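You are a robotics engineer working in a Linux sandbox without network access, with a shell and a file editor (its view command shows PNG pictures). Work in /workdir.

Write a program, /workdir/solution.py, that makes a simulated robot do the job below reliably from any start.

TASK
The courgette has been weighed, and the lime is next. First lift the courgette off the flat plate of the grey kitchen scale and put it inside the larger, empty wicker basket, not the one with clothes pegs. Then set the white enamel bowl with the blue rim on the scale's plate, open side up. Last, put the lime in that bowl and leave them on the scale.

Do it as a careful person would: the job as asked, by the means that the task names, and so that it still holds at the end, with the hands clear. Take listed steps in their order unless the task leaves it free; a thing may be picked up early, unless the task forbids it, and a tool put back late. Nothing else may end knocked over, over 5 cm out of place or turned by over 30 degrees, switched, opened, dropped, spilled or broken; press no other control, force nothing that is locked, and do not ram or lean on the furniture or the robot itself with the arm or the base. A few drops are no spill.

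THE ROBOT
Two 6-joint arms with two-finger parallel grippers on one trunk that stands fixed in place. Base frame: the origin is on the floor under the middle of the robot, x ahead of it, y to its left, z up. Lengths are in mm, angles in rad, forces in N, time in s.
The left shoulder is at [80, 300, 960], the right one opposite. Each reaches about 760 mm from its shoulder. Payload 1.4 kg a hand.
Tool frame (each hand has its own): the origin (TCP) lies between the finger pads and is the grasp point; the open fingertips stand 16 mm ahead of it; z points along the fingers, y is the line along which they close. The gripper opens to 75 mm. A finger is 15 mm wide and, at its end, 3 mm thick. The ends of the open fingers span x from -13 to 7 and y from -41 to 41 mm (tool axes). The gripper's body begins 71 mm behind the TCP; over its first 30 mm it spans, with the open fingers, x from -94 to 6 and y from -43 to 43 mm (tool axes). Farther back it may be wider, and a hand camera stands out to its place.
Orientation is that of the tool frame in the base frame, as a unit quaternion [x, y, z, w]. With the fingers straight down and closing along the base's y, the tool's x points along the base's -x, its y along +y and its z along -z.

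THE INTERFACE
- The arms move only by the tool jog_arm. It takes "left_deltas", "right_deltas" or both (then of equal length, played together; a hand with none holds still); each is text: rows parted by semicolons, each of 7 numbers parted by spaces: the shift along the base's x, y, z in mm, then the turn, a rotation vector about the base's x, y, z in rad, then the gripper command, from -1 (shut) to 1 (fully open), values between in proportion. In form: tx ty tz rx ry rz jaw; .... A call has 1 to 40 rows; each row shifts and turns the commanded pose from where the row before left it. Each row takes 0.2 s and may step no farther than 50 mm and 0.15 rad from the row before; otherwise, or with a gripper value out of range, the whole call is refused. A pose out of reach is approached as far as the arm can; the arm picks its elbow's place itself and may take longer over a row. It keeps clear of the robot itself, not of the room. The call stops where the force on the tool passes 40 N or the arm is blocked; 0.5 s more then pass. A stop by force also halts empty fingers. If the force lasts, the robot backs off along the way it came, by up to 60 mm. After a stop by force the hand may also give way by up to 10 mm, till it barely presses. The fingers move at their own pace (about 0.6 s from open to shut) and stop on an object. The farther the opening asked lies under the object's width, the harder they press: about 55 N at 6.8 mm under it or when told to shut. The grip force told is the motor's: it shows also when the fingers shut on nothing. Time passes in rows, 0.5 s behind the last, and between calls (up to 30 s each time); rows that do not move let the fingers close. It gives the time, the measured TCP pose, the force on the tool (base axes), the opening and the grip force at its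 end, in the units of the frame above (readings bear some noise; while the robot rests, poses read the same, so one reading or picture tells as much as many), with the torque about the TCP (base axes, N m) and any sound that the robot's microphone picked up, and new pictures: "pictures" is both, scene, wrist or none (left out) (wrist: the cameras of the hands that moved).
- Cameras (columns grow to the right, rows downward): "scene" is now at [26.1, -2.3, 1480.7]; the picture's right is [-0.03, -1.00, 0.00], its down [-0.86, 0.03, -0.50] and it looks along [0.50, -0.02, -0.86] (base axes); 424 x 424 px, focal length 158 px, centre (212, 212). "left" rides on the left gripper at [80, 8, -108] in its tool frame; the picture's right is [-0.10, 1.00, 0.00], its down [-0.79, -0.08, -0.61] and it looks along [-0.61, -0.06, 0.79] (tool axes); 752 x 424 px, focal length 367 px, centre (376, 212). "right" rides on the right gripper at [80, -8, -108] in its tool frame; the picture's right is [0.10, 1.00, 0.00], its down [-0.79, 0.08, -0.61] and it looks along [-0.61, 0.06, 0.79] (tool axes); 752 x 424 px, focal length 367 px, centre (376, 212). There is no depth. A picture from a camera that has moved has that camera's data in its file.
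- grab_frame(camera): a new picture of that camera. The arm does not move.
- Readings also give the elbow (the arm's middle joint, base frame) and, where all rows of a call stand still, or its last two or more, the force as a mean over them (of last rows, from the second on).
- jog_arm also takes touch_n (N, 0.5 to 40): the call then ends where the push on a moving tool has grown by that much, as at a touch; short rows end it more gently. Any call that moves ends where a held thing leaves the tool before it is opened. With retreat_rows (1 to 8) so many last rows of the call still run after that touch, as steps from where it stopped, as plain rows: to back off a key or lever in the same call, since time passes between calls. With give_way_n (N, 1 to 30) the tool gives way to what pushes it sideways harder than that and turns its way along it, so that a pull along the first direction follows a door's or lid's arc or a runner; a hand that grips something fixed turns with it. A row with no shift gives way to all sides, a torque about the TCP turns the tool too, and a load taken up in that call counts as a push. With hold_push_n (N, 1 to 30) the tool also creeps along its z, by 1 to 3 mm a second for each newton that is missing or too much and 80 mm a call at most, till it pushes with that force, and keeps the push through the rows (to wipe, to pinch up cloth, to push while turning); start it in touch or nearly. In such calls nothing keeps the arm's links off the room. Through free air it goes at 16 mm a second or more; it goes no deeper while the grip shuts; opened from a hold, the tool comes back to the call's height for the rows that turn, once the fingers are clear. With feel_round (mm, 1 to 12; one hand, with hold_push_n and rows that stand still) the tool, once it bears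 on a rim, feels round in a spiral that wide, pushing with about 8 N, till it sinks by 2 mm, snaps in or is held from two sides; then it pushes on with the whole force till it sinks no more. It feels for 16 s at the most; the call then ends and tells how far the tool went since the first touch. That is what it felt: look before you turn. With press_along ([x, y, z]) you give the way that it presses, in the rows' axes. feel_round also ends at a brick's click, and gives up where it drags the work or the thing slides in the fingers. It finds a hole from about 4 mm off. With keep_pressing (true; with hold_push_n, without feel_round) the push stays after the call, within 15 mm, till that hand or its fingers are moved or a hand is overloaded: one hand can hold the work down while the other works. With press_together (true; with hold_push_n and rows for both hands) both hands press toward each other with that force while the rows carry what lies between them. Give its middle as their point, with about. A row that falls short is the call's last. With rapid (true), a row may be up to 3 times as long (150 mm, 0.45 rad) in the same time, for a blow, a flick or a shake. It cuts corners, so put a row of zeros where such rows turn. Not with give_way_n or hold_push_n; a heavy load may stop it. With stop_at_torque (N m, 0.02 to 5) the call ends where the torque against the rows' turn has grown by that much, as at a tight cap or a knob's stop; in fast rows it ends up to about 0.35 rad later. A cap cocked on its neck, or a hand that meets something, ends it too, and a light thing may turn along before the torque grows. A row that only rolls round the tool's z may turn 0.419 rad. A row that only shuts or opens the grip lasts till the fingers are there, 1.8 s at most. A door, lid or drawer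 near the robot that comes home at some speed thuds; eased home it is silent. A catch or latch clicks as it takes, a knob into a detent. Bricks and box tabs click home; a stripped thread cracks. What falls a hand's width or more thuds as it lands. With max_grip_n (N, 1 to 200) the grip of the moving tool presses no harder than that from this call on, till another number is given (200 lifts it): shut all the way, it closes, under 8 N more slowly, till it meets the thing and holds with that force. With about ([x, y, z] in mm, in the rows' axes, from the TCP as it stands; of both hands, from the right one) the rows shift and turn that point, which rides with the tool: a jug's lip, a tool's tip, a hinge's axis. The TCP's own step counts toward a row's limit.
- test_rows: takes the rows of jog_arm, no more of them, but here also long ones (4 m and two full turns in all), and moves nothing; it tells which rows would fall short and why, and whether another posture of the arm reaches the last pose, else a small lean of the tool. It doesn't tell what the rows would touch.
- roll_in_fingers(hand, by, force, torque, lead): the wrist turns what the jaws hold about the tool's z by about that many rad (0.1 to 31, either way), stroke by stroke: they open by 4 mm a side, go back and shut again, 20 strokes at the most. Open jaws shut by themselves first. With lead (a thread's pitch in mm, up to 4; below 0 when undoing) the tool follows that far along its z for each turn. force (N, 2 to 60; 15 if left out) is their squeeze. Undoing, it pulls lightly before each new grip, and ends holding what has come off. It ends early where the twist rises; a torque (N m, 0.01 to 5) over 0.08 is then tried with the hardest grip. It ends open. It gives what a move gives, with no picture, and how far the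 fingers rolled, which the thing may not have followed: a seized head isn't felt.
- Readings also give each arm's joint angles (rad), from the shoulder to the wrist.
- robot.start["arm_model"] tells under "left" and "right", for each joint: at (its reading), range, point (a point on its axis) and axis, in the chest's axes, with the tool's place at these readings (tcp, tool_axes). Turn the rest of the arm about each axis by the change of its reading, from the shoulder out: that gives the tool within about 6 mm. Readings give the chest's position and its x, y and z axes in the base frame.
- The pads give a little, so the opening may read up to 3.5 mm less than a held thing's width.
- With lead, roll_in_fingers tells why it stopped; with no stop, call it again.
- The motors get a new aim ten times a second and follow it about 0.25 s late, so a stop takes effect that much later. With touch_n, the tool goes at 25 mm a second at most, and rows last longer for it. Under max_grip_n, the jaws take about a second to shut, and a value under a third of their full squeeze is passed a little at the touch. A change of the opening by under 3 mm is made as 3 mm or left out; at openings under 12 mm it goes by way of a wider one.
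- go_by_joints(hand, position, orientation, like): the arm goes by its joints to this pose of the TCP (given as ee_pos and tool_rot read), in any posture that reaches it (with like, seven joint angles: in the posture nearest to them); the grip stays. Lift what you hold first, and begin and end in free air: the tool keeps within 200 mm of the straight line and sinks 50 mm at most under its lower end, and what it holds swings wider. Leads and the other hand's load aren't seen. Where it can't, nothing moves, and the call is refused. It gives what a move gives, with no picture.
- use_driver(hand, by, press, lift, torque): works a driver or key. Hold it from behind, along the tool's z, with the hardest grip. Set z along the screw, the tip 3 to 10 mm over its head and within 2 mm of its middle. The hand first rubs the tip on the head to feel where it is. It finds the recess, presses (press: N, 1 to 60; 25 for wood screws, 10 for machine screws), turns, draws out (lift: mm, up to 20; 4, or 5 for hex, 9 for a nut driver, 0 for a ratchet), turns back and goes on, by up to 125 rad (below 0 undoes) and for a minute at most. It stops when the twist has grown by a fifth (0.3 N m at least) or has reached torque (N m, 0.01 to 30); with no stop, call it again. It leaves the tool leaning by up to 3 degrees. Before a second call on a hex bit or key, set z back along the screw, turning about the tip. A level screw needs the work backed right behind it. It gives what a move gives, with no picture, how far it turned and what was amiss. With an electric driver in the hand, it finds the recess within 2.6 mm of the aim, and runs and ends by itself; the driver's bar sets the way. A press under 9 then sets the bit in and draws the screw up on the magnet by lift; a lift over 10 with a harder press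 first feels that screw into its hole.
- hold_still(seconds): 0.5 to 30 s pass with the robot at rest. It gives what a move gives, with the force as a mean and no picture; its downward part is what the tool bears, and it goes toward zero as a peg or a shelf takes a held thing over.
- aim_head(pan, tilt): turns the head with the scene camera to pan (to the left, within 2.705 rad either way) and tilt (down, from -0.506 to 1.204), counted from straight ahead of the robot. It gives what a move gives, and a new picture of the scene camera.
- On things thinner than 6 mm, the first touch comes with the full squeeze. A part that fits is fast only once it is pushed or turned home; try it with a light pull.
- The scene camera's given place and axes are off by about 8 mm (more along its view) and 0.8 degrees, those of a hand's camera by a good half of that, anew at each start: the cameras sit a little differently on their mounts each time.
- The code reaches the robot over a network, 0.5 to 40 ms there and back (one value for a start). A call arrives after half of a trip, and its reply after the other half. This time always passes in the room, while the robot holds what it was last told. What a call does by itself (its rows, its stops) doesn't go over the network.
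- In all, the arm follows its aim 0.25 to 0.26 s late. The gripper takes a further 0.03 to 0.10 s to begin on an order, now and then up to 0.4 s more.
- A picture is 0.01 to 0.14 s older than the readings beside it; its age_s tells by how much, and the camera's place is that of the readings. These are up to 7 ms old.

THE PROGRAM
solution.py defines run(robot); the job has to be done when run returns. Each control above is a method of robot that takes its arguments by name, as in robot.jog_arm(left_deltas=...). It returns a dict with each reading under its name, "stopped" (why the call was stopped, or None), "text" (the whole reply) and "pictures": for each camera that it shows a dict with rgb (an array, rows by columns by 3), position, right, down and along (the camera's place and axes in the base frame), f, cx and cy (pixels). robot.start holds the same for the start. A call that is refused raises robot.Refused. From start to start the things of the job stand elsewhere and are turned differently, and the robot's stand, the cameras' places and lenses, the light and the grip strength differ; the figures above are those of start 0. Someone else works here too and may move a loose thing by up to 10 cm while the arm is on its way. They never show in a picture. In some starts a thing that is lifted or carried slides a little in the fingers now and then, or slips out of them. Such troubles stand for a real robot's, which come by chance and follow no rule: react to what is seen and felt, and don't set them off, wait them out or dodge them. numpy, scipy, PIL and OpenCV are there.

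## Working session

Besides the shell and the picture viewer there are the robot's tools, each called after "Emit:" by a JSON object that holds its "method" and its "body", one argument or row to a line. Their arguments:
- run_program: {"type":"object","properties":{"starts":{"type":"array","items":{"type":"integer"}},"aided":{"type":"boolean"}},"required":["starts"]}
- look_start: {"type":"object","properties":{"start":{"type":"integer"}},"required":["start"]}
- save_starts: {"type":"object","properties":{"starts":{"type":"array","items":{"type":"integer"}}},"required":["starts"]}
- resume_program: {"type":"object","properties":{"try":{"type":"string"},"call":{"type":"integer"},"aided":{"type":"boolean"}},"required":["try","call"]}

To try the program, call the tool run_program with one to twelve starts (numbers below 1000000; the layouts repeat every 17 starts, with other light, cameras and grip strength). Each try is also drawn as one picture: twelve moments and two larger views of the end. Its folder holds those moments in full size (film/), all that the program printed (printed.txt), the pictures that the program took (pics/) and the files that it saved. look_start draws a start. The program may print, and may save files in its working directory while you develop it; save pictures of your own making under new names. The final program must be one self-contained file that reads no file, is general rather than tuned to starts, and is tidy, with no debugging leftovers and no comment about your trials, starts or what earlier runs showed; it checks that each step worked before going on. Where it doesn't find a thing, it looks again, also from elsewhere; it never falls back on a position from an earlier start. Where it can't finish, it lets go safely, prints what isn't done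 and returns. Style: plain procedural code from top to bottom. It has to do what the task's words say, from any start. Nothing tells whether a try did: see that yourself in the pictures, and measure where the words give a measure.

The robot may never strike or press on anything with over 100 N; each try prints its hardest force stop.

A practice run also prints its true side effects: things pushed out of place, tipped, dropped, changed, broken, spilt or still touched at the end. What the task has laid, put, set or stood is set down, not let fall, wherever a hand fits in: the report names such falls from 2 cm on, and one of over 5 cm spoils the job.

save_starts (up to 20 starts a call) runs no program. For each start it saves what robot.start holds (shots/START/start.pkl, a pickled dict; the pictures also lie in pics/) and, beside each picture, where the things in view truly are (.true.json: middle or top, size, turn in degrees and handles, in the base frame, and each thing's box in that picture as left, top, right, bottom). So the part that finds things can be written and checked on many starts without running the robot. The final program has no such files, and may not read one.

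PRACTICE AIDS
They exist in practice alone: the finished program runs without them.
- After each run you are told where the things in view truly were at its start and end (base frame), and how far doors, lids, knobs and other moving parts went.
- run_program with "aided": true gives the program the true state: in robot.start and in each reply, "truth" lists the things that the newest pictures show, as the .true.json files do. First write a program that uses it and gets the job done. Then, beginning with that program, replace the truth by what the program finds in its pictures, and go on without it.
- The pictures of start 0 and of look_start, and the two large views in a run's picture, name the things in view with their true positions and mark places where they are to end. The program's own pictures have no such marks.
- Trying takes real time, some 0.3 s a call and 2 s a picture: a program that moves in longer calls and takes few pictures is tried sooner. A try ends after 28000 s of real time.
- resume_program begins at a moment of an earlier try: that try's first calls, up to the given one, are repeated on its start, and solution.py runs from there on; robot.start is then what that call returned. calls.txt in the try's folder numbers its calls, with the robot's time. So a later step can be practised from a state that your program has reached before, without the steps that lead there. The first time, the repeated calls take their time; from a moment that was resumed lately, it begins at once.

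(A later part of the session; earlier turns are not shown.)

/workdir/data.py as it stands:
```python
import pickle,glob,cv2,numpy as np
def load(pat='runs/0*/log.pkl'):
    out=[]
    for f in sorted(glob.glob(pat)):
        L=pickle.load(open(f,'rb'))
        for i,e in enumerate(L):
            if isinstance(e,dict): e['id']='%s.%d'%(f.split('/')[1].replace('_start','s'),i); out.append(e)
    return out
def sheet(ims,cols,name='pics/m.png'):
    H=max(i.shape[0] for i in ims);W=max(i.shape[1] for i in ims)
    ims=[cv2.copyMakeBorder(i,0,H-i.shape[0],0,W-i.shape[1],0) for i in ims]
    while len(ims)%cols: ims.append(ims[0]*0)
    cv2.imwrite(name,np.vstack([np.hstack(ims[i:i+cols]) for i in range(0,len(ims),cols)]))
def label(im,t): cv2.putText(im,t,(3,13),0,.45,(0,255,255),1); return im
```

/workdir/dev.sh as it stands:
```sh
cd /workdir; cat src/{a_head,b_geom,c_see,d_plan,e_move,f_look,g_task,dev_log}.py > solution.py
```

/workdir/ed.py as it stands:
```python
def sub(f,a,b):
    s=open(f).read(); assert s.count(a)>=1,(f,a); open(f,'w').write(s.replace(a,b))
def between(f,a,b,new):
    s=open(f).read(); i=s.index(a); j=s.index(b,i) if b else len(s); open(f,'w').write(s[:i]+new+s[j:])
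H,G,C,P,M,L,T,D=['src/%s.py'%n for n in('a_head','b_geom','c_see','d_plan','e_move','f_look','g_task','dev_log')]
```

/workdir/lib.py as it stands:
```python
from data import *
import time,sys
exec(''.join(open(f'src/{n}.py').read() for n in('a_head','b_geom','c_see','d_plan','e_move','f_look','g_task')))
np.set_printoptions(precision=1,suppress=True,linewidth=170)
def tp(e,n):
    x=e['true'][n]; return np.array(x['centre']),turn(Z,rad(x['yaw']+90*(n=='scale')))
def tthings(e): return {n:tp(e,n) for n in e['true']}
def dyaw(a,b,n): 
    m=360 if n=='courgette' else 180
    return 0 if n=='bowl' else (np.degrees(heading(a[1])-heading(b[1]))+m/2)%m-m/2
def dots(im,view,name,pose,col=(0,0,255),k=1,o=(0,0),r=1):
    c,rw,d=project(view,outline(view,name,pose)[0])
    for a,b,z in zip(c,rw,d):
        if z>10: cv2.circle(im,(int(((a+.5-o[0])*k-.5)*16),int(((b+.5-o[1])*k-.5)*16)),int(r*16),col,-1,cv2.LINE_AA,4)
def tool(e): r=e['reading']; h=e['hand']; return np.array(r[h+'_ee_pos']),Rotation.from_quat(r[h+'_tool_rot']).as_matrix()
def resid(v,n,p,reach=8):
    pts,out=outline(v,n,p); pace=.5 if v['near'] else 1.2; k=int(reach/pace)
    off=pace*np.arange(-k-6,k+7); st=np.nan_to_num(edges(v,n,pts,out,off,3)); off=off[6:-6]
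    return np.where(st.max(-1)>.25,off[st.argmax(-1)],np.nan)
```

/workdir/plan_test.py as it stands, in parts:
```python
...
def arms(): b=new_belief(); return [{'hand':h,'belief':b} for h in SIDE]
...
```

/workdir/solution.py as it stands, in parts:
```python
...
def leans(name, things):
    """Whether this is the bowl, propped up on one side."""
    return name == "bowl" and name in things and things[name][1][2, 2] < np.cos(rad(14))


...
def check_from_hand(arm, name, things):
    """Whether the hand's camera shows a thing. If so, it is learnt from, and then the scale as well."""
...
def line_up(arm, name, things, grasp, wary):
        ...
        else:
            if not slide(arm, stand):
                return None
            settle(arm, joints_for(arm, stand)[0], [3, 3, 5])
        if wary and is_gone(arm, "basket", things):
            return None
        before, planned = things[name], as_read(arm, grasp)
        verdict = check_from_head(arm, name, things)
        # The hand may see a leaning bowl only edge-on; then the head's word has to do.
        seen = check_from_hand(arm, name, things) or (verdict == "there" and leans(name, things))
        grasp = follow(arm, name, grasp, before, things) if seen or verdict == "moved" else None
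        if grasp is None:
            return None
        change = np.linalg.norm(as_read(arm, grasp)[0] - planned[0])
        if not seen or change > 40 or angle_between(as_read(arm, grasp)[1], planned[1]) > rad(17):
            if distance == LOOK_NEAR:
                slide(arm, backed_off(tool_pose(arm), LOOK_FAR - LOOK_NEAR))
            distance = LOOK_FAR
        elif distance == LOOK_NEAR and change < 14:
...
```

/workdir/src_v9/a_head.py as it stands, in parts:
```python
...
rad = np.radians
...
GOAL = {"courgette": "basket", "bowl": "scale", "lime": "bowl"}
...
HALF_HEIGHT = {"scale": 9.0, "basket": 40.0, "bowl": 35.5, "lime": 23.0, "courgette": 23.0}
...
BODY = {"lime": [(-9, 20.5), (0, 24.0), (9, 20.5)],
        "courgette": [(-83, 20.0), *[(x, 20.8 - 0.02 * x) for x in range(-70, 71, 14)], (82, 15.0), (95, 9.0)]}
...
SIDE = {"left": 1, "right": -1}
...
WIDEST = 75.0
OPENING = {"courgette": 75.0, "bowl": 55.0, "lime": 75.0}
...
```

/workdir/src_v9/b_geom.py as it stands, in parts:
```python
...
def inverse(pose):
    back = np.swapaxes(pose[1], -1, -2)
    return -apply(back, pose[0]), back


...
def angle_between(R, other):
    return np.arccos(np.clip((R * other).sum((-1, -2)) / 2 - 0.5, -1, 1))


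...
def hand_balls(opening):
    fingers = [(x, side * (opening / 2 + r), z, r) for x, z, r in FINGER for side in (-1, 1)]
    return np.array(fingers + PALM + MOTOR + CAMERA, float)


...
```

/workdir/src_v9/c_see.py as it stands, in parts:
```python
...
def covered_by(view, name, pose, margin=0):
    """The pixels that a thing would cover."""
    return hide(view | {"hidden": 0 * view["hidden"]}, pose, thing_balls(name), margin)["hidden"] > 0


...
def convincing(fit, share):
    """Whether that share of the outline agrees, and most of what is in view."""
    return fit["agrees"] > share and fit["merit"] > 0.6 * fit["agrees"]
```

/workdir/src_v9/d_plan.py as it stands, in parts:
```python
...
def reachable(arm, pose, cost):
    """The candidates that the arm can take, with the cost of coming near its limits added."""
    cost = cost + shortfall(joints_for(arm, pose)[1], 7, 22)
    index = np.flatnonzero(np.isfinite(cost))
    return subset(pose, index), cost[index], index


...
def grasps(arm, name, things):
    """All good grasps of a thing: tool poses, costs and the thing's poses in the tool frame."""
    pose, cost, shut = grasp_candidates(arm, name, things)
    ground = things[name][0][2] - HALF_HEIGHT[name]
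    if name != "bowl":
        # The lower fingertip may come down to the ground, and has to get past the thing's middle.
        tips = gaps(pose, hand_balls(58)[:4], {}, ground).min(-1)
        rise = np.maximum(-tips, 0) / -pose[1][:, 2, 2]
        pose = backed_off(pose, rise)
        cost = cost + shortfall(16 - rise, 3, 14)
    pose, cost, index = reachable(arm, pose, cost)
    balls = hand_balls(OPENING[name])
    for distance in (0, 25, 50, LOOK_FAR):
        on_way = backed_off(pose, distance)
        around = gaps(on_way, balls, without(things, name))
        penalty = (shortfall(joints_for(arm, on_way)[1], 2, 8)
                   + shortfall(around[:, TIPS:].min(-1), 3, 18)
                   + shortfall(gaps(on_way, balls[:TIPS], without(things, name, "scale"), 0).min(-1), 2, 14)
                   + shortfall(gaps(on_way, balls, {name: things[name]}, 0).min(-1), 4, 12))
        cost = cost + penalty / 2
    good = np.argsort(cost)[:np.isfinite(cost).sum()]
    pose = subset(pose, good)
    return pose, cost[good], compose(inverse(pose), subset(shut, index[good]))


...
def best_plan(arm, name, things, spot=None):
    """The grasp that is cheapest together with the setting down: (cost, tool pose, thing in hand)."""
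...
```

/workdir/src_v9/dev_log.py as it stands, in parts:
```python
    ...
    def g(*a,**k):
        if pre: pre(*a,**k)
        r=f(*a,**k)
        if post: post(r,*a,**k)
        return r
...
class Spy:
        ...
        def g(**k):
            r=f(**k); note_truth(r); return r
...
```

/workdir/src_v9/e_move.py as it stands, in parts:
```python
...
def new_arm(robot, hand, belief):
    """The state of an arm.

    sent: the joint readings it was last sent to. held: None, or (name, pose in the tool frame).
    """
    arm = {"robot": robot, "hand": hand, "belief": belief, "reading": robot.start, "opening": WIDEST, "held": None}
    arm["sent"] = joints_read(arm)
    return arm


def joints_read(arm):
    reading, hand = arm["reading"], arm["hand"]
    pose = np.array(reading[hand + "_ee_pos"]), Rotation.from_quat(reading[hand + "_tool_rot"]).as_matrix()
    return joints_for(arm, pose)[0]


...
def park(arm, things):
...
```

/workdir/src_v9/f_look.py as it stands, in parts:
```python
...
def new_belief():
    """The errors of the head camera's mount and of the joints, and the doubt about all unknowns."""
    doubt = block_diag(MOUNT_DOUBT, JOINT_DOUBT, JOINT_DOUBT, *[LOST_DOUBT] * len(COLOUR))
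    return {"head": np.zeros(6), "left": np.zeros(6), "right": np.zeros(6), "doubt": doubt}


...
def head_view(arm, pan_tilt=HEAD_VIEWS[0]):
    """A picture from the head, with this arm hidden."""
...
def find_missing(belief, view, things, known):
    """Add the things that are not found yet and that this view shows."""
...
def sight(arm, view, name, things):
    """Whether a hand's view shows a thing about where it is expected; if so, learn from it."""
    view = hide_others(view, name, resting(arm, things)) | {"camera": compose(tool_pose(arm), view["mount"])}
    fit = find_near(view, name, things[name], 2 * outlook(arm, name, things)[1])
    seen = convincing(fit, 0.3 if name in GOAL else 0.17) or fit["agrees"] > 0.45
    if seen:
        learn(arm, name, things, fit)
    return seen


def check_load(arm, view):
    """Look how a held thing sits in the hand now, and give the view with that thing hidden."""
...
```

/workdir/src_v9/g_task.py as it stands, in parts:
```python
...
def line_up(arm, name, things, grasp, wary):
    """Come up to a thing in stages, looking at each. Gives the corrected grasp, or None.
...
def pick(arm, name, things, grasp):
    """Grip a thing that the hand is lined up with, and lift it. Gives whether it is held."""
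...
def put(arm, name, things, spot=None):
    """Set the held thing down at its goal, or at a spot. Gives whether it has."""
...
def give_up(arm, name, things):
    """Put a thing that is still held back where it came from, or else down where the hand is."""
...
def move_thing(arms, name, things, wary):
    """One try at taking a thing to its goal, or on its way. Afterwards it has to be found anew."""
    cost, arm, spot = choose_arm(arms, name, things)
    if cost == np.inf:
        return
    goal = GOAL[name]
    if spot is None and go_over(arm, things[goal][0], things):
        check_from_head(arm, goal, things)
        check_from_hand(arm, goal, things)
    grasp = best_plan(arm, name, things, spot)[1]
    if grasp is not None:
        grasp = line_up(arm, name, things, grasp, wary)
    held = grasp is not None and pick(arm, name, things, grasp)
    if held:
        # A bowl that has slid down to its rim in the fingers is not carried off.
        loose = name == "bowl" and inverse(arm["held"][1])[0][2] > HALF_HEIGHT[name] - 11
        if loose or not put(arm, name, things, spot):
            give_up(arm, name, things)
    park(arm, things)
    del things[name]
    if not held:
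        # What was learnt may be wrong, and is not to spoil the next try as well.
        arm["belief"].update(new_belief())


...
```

```bash
cd /workdir; python - <<'E'
from ed import *
sub(M,'''    sent: the joint readings it was last sent to. held: None, or (name, pose in the tool frame).
    """
    arm = {"robot": robot, "hand": hand, "belief": belief, "reading": robot.start, "opening": WIDEST, "held": None}
    arm["sent"] = joints_read(arm)
    return arm
''','''    sent: the joint readings it was last sent to. held: None, or (name, pose in the tool frame).
    missed: for each thing, the grasps that ended without a grip.
    """
    arm = {"robot": robot, "hand": hand, "belief": belief, "reading": robot.start, "opening": WIDEST}
    return arm | {"sent": joints_read(arm), "held": None, "missed": {name: [] for name in GOAL}}
''')
sub(P,'''    pose, cost, index = reachable(arm, pose, cost)
    balls = hand_balls(OPENING[name])
''','''    for _, R in arm["missed"][name]:
        # From another angle, the hand may see and grip it better.
        cost = cost + 3 * (angle_between(pose[1], R) < rad(15))
    pose, cost, index = reachable(arm, pose, cost)
    balls = hand_balls(OPENING[name])
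''')
sub(T,'''    grasp = best_plan(arm, name, things, spot)[1]
    if grasp is not None:
        grasp = line_up(arm, name, things, grasp, wary)
    held = grasp is not None and pick(arm, name, things, grasp)
    if held:
        # A bowl that has slid down to its rim in the fingers is not carried off.
        loose = name == "bowl" and inverse(arm["held"][1])[0][2] > HALF_HEIGHT[name] - 11
        if loose or not put(arm, name, things, spot):
            give_up(arm, name, things)
    park(arm, things)
''','''    planned = best_plan(arm, name, things, spot)[1]
    grasp = planned and line_up(arm, name, things, planned, wary)
    held = grasp and pick(arm, name, things, grasp)
    if held:
        # A bowl that has slid down to its rim in the fingers is not carried off.
        loose = name == "bowl" and inverse(arm["held"][1])[0][2] > HALF_HEIGHT[name] - 11
        if loose or not put(arm, name, things, spot):
            give_up(arm, name, things)
    elif planned:
        arm["missed"][name].append(planned)
    park(arm, things)
''')
sub(L,'''    seen = convincing(fit, 0.3 if name in GOAL else 0.17) or fit["agrees"] > 0.45
    if seen:
''','''    seen = convincing(fit, 0.3 if name in GOAL else 0.17) or fit["agrees"] > 0.45
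    if not seen and name in BODY and fit["agrees"] > 0.2:
        # A sheen may blur its edges; then it is enough that the outline is filled with green.
        inside = covered_by(view, name, fit["pose"]) > view["hidden"]
        seen = view["green"][inside].sum() > 0.6 * inside.sum()
    if seen:
''')
E
cat > t_miss.py <<'E'
from lib import *
import copy
def desc(R): return 'tilt %2.0f lean %3.0f slant %3.0f'%(np.degrees(np.arccos(-R[2,2])),np.degrees(np.arcsin(R[2,1])),np.degrees(np.arctan2(-R[2,0],-R[2,2])))
for run_ in sys.argv[1:]:
    L=load(f'runs/{run_}/log.pkl'); e=L[0]
    class Rb:
        start=e['reading']
        def aim_head(s,**k): return {'pictures':{'scene':e['pic']}}
    b=new_belief(); arms=[dict(copy.deepcopy(e['arm']),hand=h,reading=e['reading'],robot=Rb(),belief=b,missed={n:[] for n in GOAL}) for h in SIDE]
    th={}; find_missing(b,head_view(arms[0]),th,{})
    for n in ('courgette','bowl'):
        for k in range(5):
            (c,g,_),a=min([(best_plan(a,n,th),a) for a in arms],key=lambda x:x[0][0])
            print(run_,n,a['hand'],'%.1f'%c,g[0],desc(g[1])); a['missed'][n].append(g)
        th.pop(n)
E
python t_miss.py 034_start6009 034_start6003
```

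```text
034_start6009 courgette right 21.3 [549.1  81.9 969.4] tilt 46 lean -24 slant  40
034_start6009 courgette right 24.3 [549.1  81.9 969.4] tilt 46 lean -24 slant  40
034_start6009 courgette right 25.8 [550.1  81.5 968.9] tilt 50 lean -24 slant  45
034_start6009 courgette right 27.3 [549.1  81.9 969.4] tilt 46 lean -24 slant  40
034_start6009 courgette right 28.2 [551.1  84.7 966. ] tilt 55 lean  -9 slant  55
034_start6009 bowl left 0.1 [426.4 459.8 976. ] tilt 21 lean  20 slant   5
034_start6009 bowl left 0.3 [430.9 485.3 976. ] tilt 22 lean -20 slant  10
034_start6009 bowl left 0.4 [426.4 459.8 976. ] tilt 21 lean -20 slant   5
034_start6009 bowl left 1.3 [430.9 434.3 976. ] tilt 21 lean -20 slant   5
034_start6009 bowl left 0.3 [443.9 507.7 976. ] tilt 22 lean -20 slant  10
034_start6003 courgette right 49.6 [637.   20.4 970.5] tilt 56 lean -30 slant  50
034_start6003 courgette right 52.6 [637.   20.4 970.5] tilt 56 lean -30 slant  50
034_start6003 courgette right 55.6 [637.   20.4 970.5] tilt 56 lean -30 slant  50
034_start6003 courgette right 58.6 [637.   20.4 970.5] tilt 56 lean -30 slant  50
034_start6003 courgette right 61.6 [637.   20.4 970.5] tilt 56 lean -30 slant  50
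034_start6003 bowl left 10.6 [613.9 419.  976. ] tilt 27 lean -25 slant -10
034_start6003 bowl left 11.0 [605.1 469.2 976. ] tilt 27 lean  25 slant -10
034_start6003 bowl left 13.6 [613.9 419.  976. ] tilt 27 lean -25 slant -10
034_start6003 bowl left 13.9 [605.1 443.3 976. ] tilt 25 lean  25 slant  -5
034_start6003 bowl left 14.0 [605.1 469.2 976. ] tilt 27 lean  25 slant -10
```

```bash
cd /workdir; python - <<'E'
from ed import *
sub(T,'''        # The hand may see a leaning bowl only edge-on; then the head's word has to do.
        seen = check_from_hand(arm, name, things) or (verdict == "there" and leans(name, things))
''','''        # If the hand keeps missing it, or may see a leaning bowl only edge-on, the head's word has to do.
        by_head = verdict == "there" and (len(arm["missed"][name]) > 2 or leans(name, things))
        seen = check_from_hand(arm, name, things) or by_head
''')
E
bash dev.sh; cat >> solution.py <<'E'
_sight=sight
def sight(arm,view,name,things):
    if name==CUR['name'] and name==BLIND[0]: return False
    return _sight(arm,view,name,things)
BLIND=['courgette']
E
cp solution.py /tmp/blind.py; bash dev.sh; cat s.sh
```

```text
python summ.py $1 | tr -d '\n' | sed "s/$1_/\n/g; s/  */ /g"; echo; cat runs/$1_start*/printed.txt
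```

Emit:
{"method": "run_program", "body": {
  "starts": [6009]
}}

```text
start 6009: the program ran to its end; ended at 191 s after 107 calls; force stops 0; side effects: none; picture: runs/035_start6009/film.png
truly, at the start (base frame, mm): courgette middle [550.0, 72.0, 966.0], turned -90.0 degrees; mending basket middle [525.0, -294.0, 965.0], turned -163.0 degrees; enamel bowl middle [496.0, 468.0, 961.0], turned -8.0 degrees; kitchen scale pan top [558.0, 72.0, 943.0], turned -90.0 degrees; lime middle [500.0, 247.0, 948.0], turned 17.0 degrees; kitchen scale middle [540.0, 72.0, 934.0], turned -90.0 degrees; rechargeable cell middle [511.0, 641.0, 932.0], turned -96.0 degrees; card laundry ticket middle [710.0, 360.0, 925.0], turned -90.0 degrees; cells drawer middle [717.0, 345.0, 772.0], slid to 0.0 (shut 0.0, open 460.0); rechargeable cell middle [561.0, 641.0, 932.0], turned -89.0 degrees; pegs drawer middle [717.0, -310.0, 772.0], slid to 0.2 (shut 0.0, open 460.0)
truly, at the end (base frame, mm): courgette middle [522.0, -289.0, 954.0], turned -133.0 degrees; mending basket middle [525.0, -294.0, 965.0], turned -163.0 degrees; enamel bowl middle [569.0, 72.0, 979.0], turned -10.0 degrees; kitchen scale pan top [558.0, 72.0, 943.0], turned -90.0 degrees; lime middle [591.0, 65.0, 970.0], turned 1.0 degrees; rechargeable cell middle [511.0, 641.0, 932.0], turned -96.0 degrees; rechargeable cell middle [561.0, 641.0, 932.0], turned -89.0 degrees; leak alarm middle [533.0, 800.0, 938.0], turned -90.0 degrees
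truly, parts that move: cells drawer slides from 0 (shut) to 460 (open) mm: 0 at the start, 0 to 0 on the way, 0 at the end; pegs drawer slides from 0 (shut) to 460 (open) mm: 0.2 at the start, 0.2 to 0.2 on the way, 0.2 at the end; peg leg ck turns from 0 (shut) to 17 (open) degrees: -0 at the start, -0 to -0 on the way, -0 at the end; peg leg cn turns from 0 (shut) to 17 (open) degrees: -0 at the start, -0 to -0 on the way, -0 at the end; kitchen scale tare button slides from 0 (shut) to 2 (open) mm: -0 at the start, -0 to -0 on the way, -0 at the end; moisture meter switch turns from 0 (shut) to 36 (open) degrees: -0 at the start, -0 to -0 on the way, -0 at the end; peg leg cl turns from 0 (shut) to 17 (open) degrees: -0 at the start, -0 to -0 on the way, -0 at the end
```

```bash
cd /workdir; bash s.sh 035; cp /tmp/blind.py solution.py
```

```text
start6009 co: op40.8 unseen low0 rel L[547 -282 954]0.72 bo: op3.0 low-3 rel li: op44.2 low-1 rel
```

Emit:
{"method": "run_program", "body": {
  "starts": [6009,6003,6005,6007],
  "aided": true
}}

```text
start 6009: the program ran to its end; ended at 287 s after 140 calls; force stops 0; side effects: none; picture: runs/036_start6009/film.png
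truly, at the start (base frame, mm): courgette middle [550.0, 72.0, 966.0], turned -90.0 degrees; mending basket middle [525.0, -294.0, 965.0], turned -163.0 degrees; enamel bowl middle [496.0, 468.0, 961.0], turned -8.0 degrees; kitchen scale pan top [558.0, 72.0, 943.0], turned -90.0 degrees; lime middle [500.0, 247.0, 948.0], turned 17.0 degrees; kitchen scale middle [540.0, 72.0, 934.0], turned -90.0 degrees; rechargeable cell middle [511.0, 641.0, 932.0], turned -96.0 degrees; card laundry ticket middle [710.0, 360.0, 925.0], turned -90.0 degrees; cells drawer middle [717.0, 345.0, 772.0], slid to 0.0 (shut 0.0, open 460.0); rechargeable cell middle [561.0, 641.0, 932.0], turned -89.0 degrees; pegs drawer middle [717.0, -310.0, 772.0], slid to 0.2 (shut 0.0, open 460.0)
truly, at the end (base frame, mm): courgette middle [515.0, -288.0, 954.0], turned -133.0 degrees; mending basket middle [525.0, -294.0, 965.0], turned -163.0 degrees; enamel bowl middle [567.0, 64.0, 979.0], turned -18.0 degrees; kitchen scale pan top [558.0, 72.0, 943.0], turned -90.0 degrees; lime middle [592.0, 42.0, 970.0], turned -11.0 degrees; rechargeable cell middle [511.0, 641.0, 932.0], turned -96.0 degrees; rechargeable cell middle [561.0, 641.0, 932.0], turned -89.0 degrees; leak alarm middle [533.0, 800.0, 938.0], turned -90.0 degrees
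truly, parts that move: cells drawer slides from 0 (shut) to 460 (open) mm: 0 at the start, 0 to 0 on the way, 0 at the end; pegs drawer slides from 0 (shut) to 460 (open) mm: 0.2 at the start, 0.2 to 0.2 on the way, 0.2 at the end; peg leg ck turns from 0 (shut) to 17 (open) degrees: -0 at the start, -0 to -0 on the way, -0 at the end; peg leg cn turns from 0 (shut) to 17 (open) degrees: -0 at the start, -0 to -0 on the way, -0 at the end; kitchen scale tare button slides from 0 (shut) to 2 (open) mm: -0 at the start, -0 to -0 on the way, -0 at the end; moisture meter switch turns from 0 (shut) to 36 (open) degrees: -0 at the start, -0 to -0 on the way, -0 at the end; peg leg cl turns from 0 (shut) to 17 (open) degrees: -0 at the start, -0 to -0 on the way, -0 at the end; leak alarm switch turns from 0 (shut) to 36 (open) degrees: -0 at the start, -0 to -0 on the way, -0 at the end

start 6003: the program ran to its end; ended at 332 s after 139 calls; force stops 0; side effects: none; picture: runs/036_start6003/film.png
truly, at the start (base frame, mm): courgette middle [650.0, 43.0, 966.0], turned -90.0 degrees; mending basket middle [635.0, -298.0, 965.0], turned 30.0 degrees; enamel bowl middle [676.0, 450.0, 961.0], turned 3.0 degrees; kitchen scale pan top [658.0, 43.0, 943.0], turned -90.0 degrees; lime middle [546.0, 179.0, 948.0], turned -113.0 degrees; kitchen scale middle [640.0, 43.0, 934.0], turned -90.0 degrees; card laundry ticket middle [810.0, 360.0, 925.0], turned -90.0 degrees; rechargeable cell middle [661.0, 641.0, 932.0], turned -89.0 degrees; cells drawer middle [817.0, 345.0, 772.0], slid to 0.0 (shut 0.0, open 460.0)
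truly, at the end (base frame, mm): courgette middle [634.0, -304.0, 954.0], turned -127.0 degrees; mending basket middle [635.0, -298.0, 965.0], turned 30.0 degrees; enamel bowl middle [657.0, 44.0, 979.0], turned -31.0 degrees; kitchen scale pan top [658.0, 43.0, 943.0], turned -90.0 degrees; lime middle [690.0, 43.0, 970.0], turned -11.0 degrees
truly, parts that move: cells drawer slides from 0 (shut) to 460 (open) mm: 0 at the start, 0 to 0 on the way, 0 at the end; peg leg cl turns from 0 (shut) to 17 (open) degrees: -0 at the start, -0 to -0 on the way, -0 at the end; peg leg co turns from 0 (shut) to 17 (open) degrees: -0 at the start, -0 to -0 on the way, -0 at the end; pegs drawer slides from 0 (shut) to 460 (open) mm: 0.2 at the start, 0.2 to 0.2 on the way, 0.2 at the end; peg leg ck turns from 0 (shut) to 17 (open) degrees: -0 at the start, -0 to -0 on the way, -0 at the end; peg leg cn turns from 0 (shut) to 17 (open) degrees: -0 at the start, -0 to -0 on the way, -0 at the end; kitchen scale tare button slides from 0 (shut) to 2 (open) mm: -0 at the start, -0 to -0 on the way, -0 at the end; pods drawer slides from 0 (shut) to 460 (open) mm: 0 at the start, 0 to 0 on the way, 0 at the end

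start 6005: the program ran to its end; ended at 328 s after 156 calls; force stops 0; side effects: none; picture: runs/036_start6005/film.png
truly, at the start (base frame, mm): courgette middle [600.0, -34.0, 966.0], turned -90.0 degrees; mending basket middle [558.0, -346.0, 965.0], turned 79.0 degrees; enamel bowl middle [614.0, 368.0, 961.0], turned 152.0 degrees; kitchen scale pan top [608.0, -34.0, 943.0], turned -90.0 degrees; lime middle [612.0, 117.0, 948.0], turned 160.0 degrees; card laundry ticket middle [760.0, 260.0, 925.0], turned -90.0 degrees; kitchen scale middle [590.0, -34.0, 934.0], turned -90.0 degrees; cells drawer middle [767.0, 245.0, 772.0], slid to 0.0 (shut 0.0, open 460.0); card laundry ticket middle [820.0, 260.0, 925.0], turned -95.0 degrees; leak alarm middle [583.0, 700.0, 938.0], turned -90.0 degrees
truly, at the end (base frame, mm): courgette middle [561.0, -340.0, 954.0], turned -128.0 degrees; mending basket middle [562.0, -342.0, 965.0], turned 79.0 degrees; enamel bowl middle [608.0, -28.0, 979.0], turned 162.0 degrees; kitchen scale pan top [608.0, -34.0, 943.0], turned -90.0 degrees; lime middle [619.0, -29.0, 970.0], turned -179.0 degrees; rechargeable cell middle [561.0, 541.0, 932.0], turned -96.0 degrees
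truly, parts that move: cells drawer slides from 0 (shut) to 460 (open) mm: 0 at the start, 0 to 0 on the way, 0 at the end; peg leg cn turns from 0 (shut) to 17 (open) degrees: -0 at the start, -0 to -0 on the way, -0 at the end; peg leg ck turns from 0 (shut) to 17 (open) degrees: -0 at the start, -0 to -0 on the way, -0 at the end; peg leg cl turns from 0 (shut) to 17 (open) degrees: -0 at the start, -0 to -0 on the way, -0 at the end; kitchen scale tare button slides from 0 (shut) to 2 (open) mm: -0 at the start, -0 to -0 on the way, -0 at the end; moisture meter switch turns from 0 (shut) to 36 (open) degrees: -0 at the start, -0 to -0 on the way, -0 at the end; pegs drawer slides from 0 (shut) to 460 (open) mm: 0.2 at the start, 0.2 to 0.2 on the way, 0.2 at the end; pods drawer slides from 0 (shut) to 460 (open) mm: 0 at the start, 0 to 0 on the way, 0 at the end

start 6007: the program ran to its end; ended at 267 s after 135 calls; force stops 0; side effects: none; picture: runs/036_start6007/film.png
truly, at the start (base frame, mm): courgette middle [600.0, -124.0, 966.0], turned -90.0 degrees; mending basket middle [590.0, -459.0, 965.0], turned -135.0 degrees; enamel bowl middle [565.0, 230.0, 961.0], turned 130.0 degrees; kitchen scale pan top [608.0, -124.0, 943.0], turned -90.0 degrees; lime middle [501.0, 13.0, 948.0], turned 177.0 degrees; kitchen scale middle [590.0, -124.0, 934.0], turned -90.0 degrees; card laundry ticket middle [760.0, 310.0, 925.0], turned -90.0 degrees; rechargeable cell middle [611.0, 591.0, 932.0], turned -89.0 degrees; cells drawer middle [767.0, 295.0, 772.0], slid to 0.0 (shut 0.0, open 460.0); pegs drawer middle [767.0, -360.0, 772.0], slid to 0.2 (shut 0.0, open 460.0); laundry pod middle [784.0, -170.0, 933.0], turned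 -76.0 degrees; card laundry ticket middle [820.0, 310.0, 925.0], turned -95.0 degrees; peg leg ck middle [836.0, -367.0, 936.0], turned to -0.0 degrees (shut 0.0, open 17.0)
truly, at the end (base frame, mm): courgette middle [623.0, -532.0, 956.0], turned -99.0 degrees; mending basket middle [610.0, -533.0, 965.0], turned -135.0 degrees; enamel bowl middle [610.0, -132.0, 979.0], turned 125.0 degrees; kitchen scale pan top [608.0, -124.0, 943.0], turned -90.0 degrees; lime middle [624.0, -130.0, 970.0], turned -175.0 degrees; rechargeable cell middle [561.0, 591.0, 932.0], turned -96.0 degrees
truly, parts that move: cells drawer slides from 0 (shut) to 460 (open) mm: 0 at the start, 0 to 0 on the way, 0 at the end; pegs drawer slides from 0 (shut) to 460 (open) mm: 0.2 at the start, 0.2 to 0.2 on the way, 0.2 at the end; peg leg ck turns from 0 (shut) to 17 (open) degrees: -0 at the start, -0 to -0 on the way, -0 at the end; peg leg cn turns from 0 (shut) to 17 (open) degrees: -0 at the start, -0 to -0 on the way, -0 at the end; peg leg cl turns from 0 (shut) to 17 (open) degrees: -0 at the start, -0 to -0 on the way, -0 at the end; peg leg co turns from 0 (shut) to 17 (open) degrees: -0 at the start, -0 to -0 on the way, -0 at the end; kitchen scale tare button slides from 0 (shut) to 2 (open) mm: -0 at the start, -0 to -0 on the way, -0 at the end; moisture meter switch turns from 0 (shut) to 36 (open) degrees: -0 at the start, -0 to -0 on the way, -0 at the end
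```

```bash
cd /workdir; bash s.sh 036; cp -r src src_v10; bash dev.sh; tail -5 solution.py
```

```text
start6003 co: unseen co: unseen co: unseen co: unseen unseen op40.8 unseen low0 e[1 1 -1] z962 t6 rel L[12 10 0]0.71 bo: op7.0 low3 e[-9 -3 2] z984 t6 rel li: op43.9 low-2 e[-6 -3 -2] z979 t62 rel
start6005 co: unseen co: unseen co: unseen co: unseen unseen op43.0 unseen low13 e[-4 -7 15] z955 t5 rel L[0 -8 0]0.56 bo: op7.7 STOP(travel the held thing left t) rel bo: op7.3 low3 e[-15 -6 4] z983 t5 rel li: op46.2 slid3/14 low-4 e[-15 -5 -3] z978 t11 rel
start6007 co: unseen co: unseen co: unseen co: unseen unseen op41.0 low16 e[-6 5 3] z979 t20 rel L[0 11 -2]0.62 bo: op8.3 low-5 e[-3 8 -5] z990 t14 rel li: op44.6 low-3 e[-9 -1 -3] z971 t13 rel
start6009 co: unseen co: unseen co: unseen co: unseen unseen op41.0 unseen low5 e[12 0 8] z955 t21 rel L[22 6 0]0.68 bo: SURPRISE bo moved-bo op6.2 low1 e[-16 2 -1] z981 t3 rel li: op44.2 low-4 e[-15 -1 -5] z973 t26 rel
def run(robot):
    note_truth(robot.start)
    try: _run(Spy(robot))
    except Exception: say(traceback.format_exc()); print('CRASH',traceback.format_exc()[-400:])
    open('log.txt','w').write('\n'.join(TXT)+'\n'); pickle.dump(LOG,open('log.pkl','wb'))
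```

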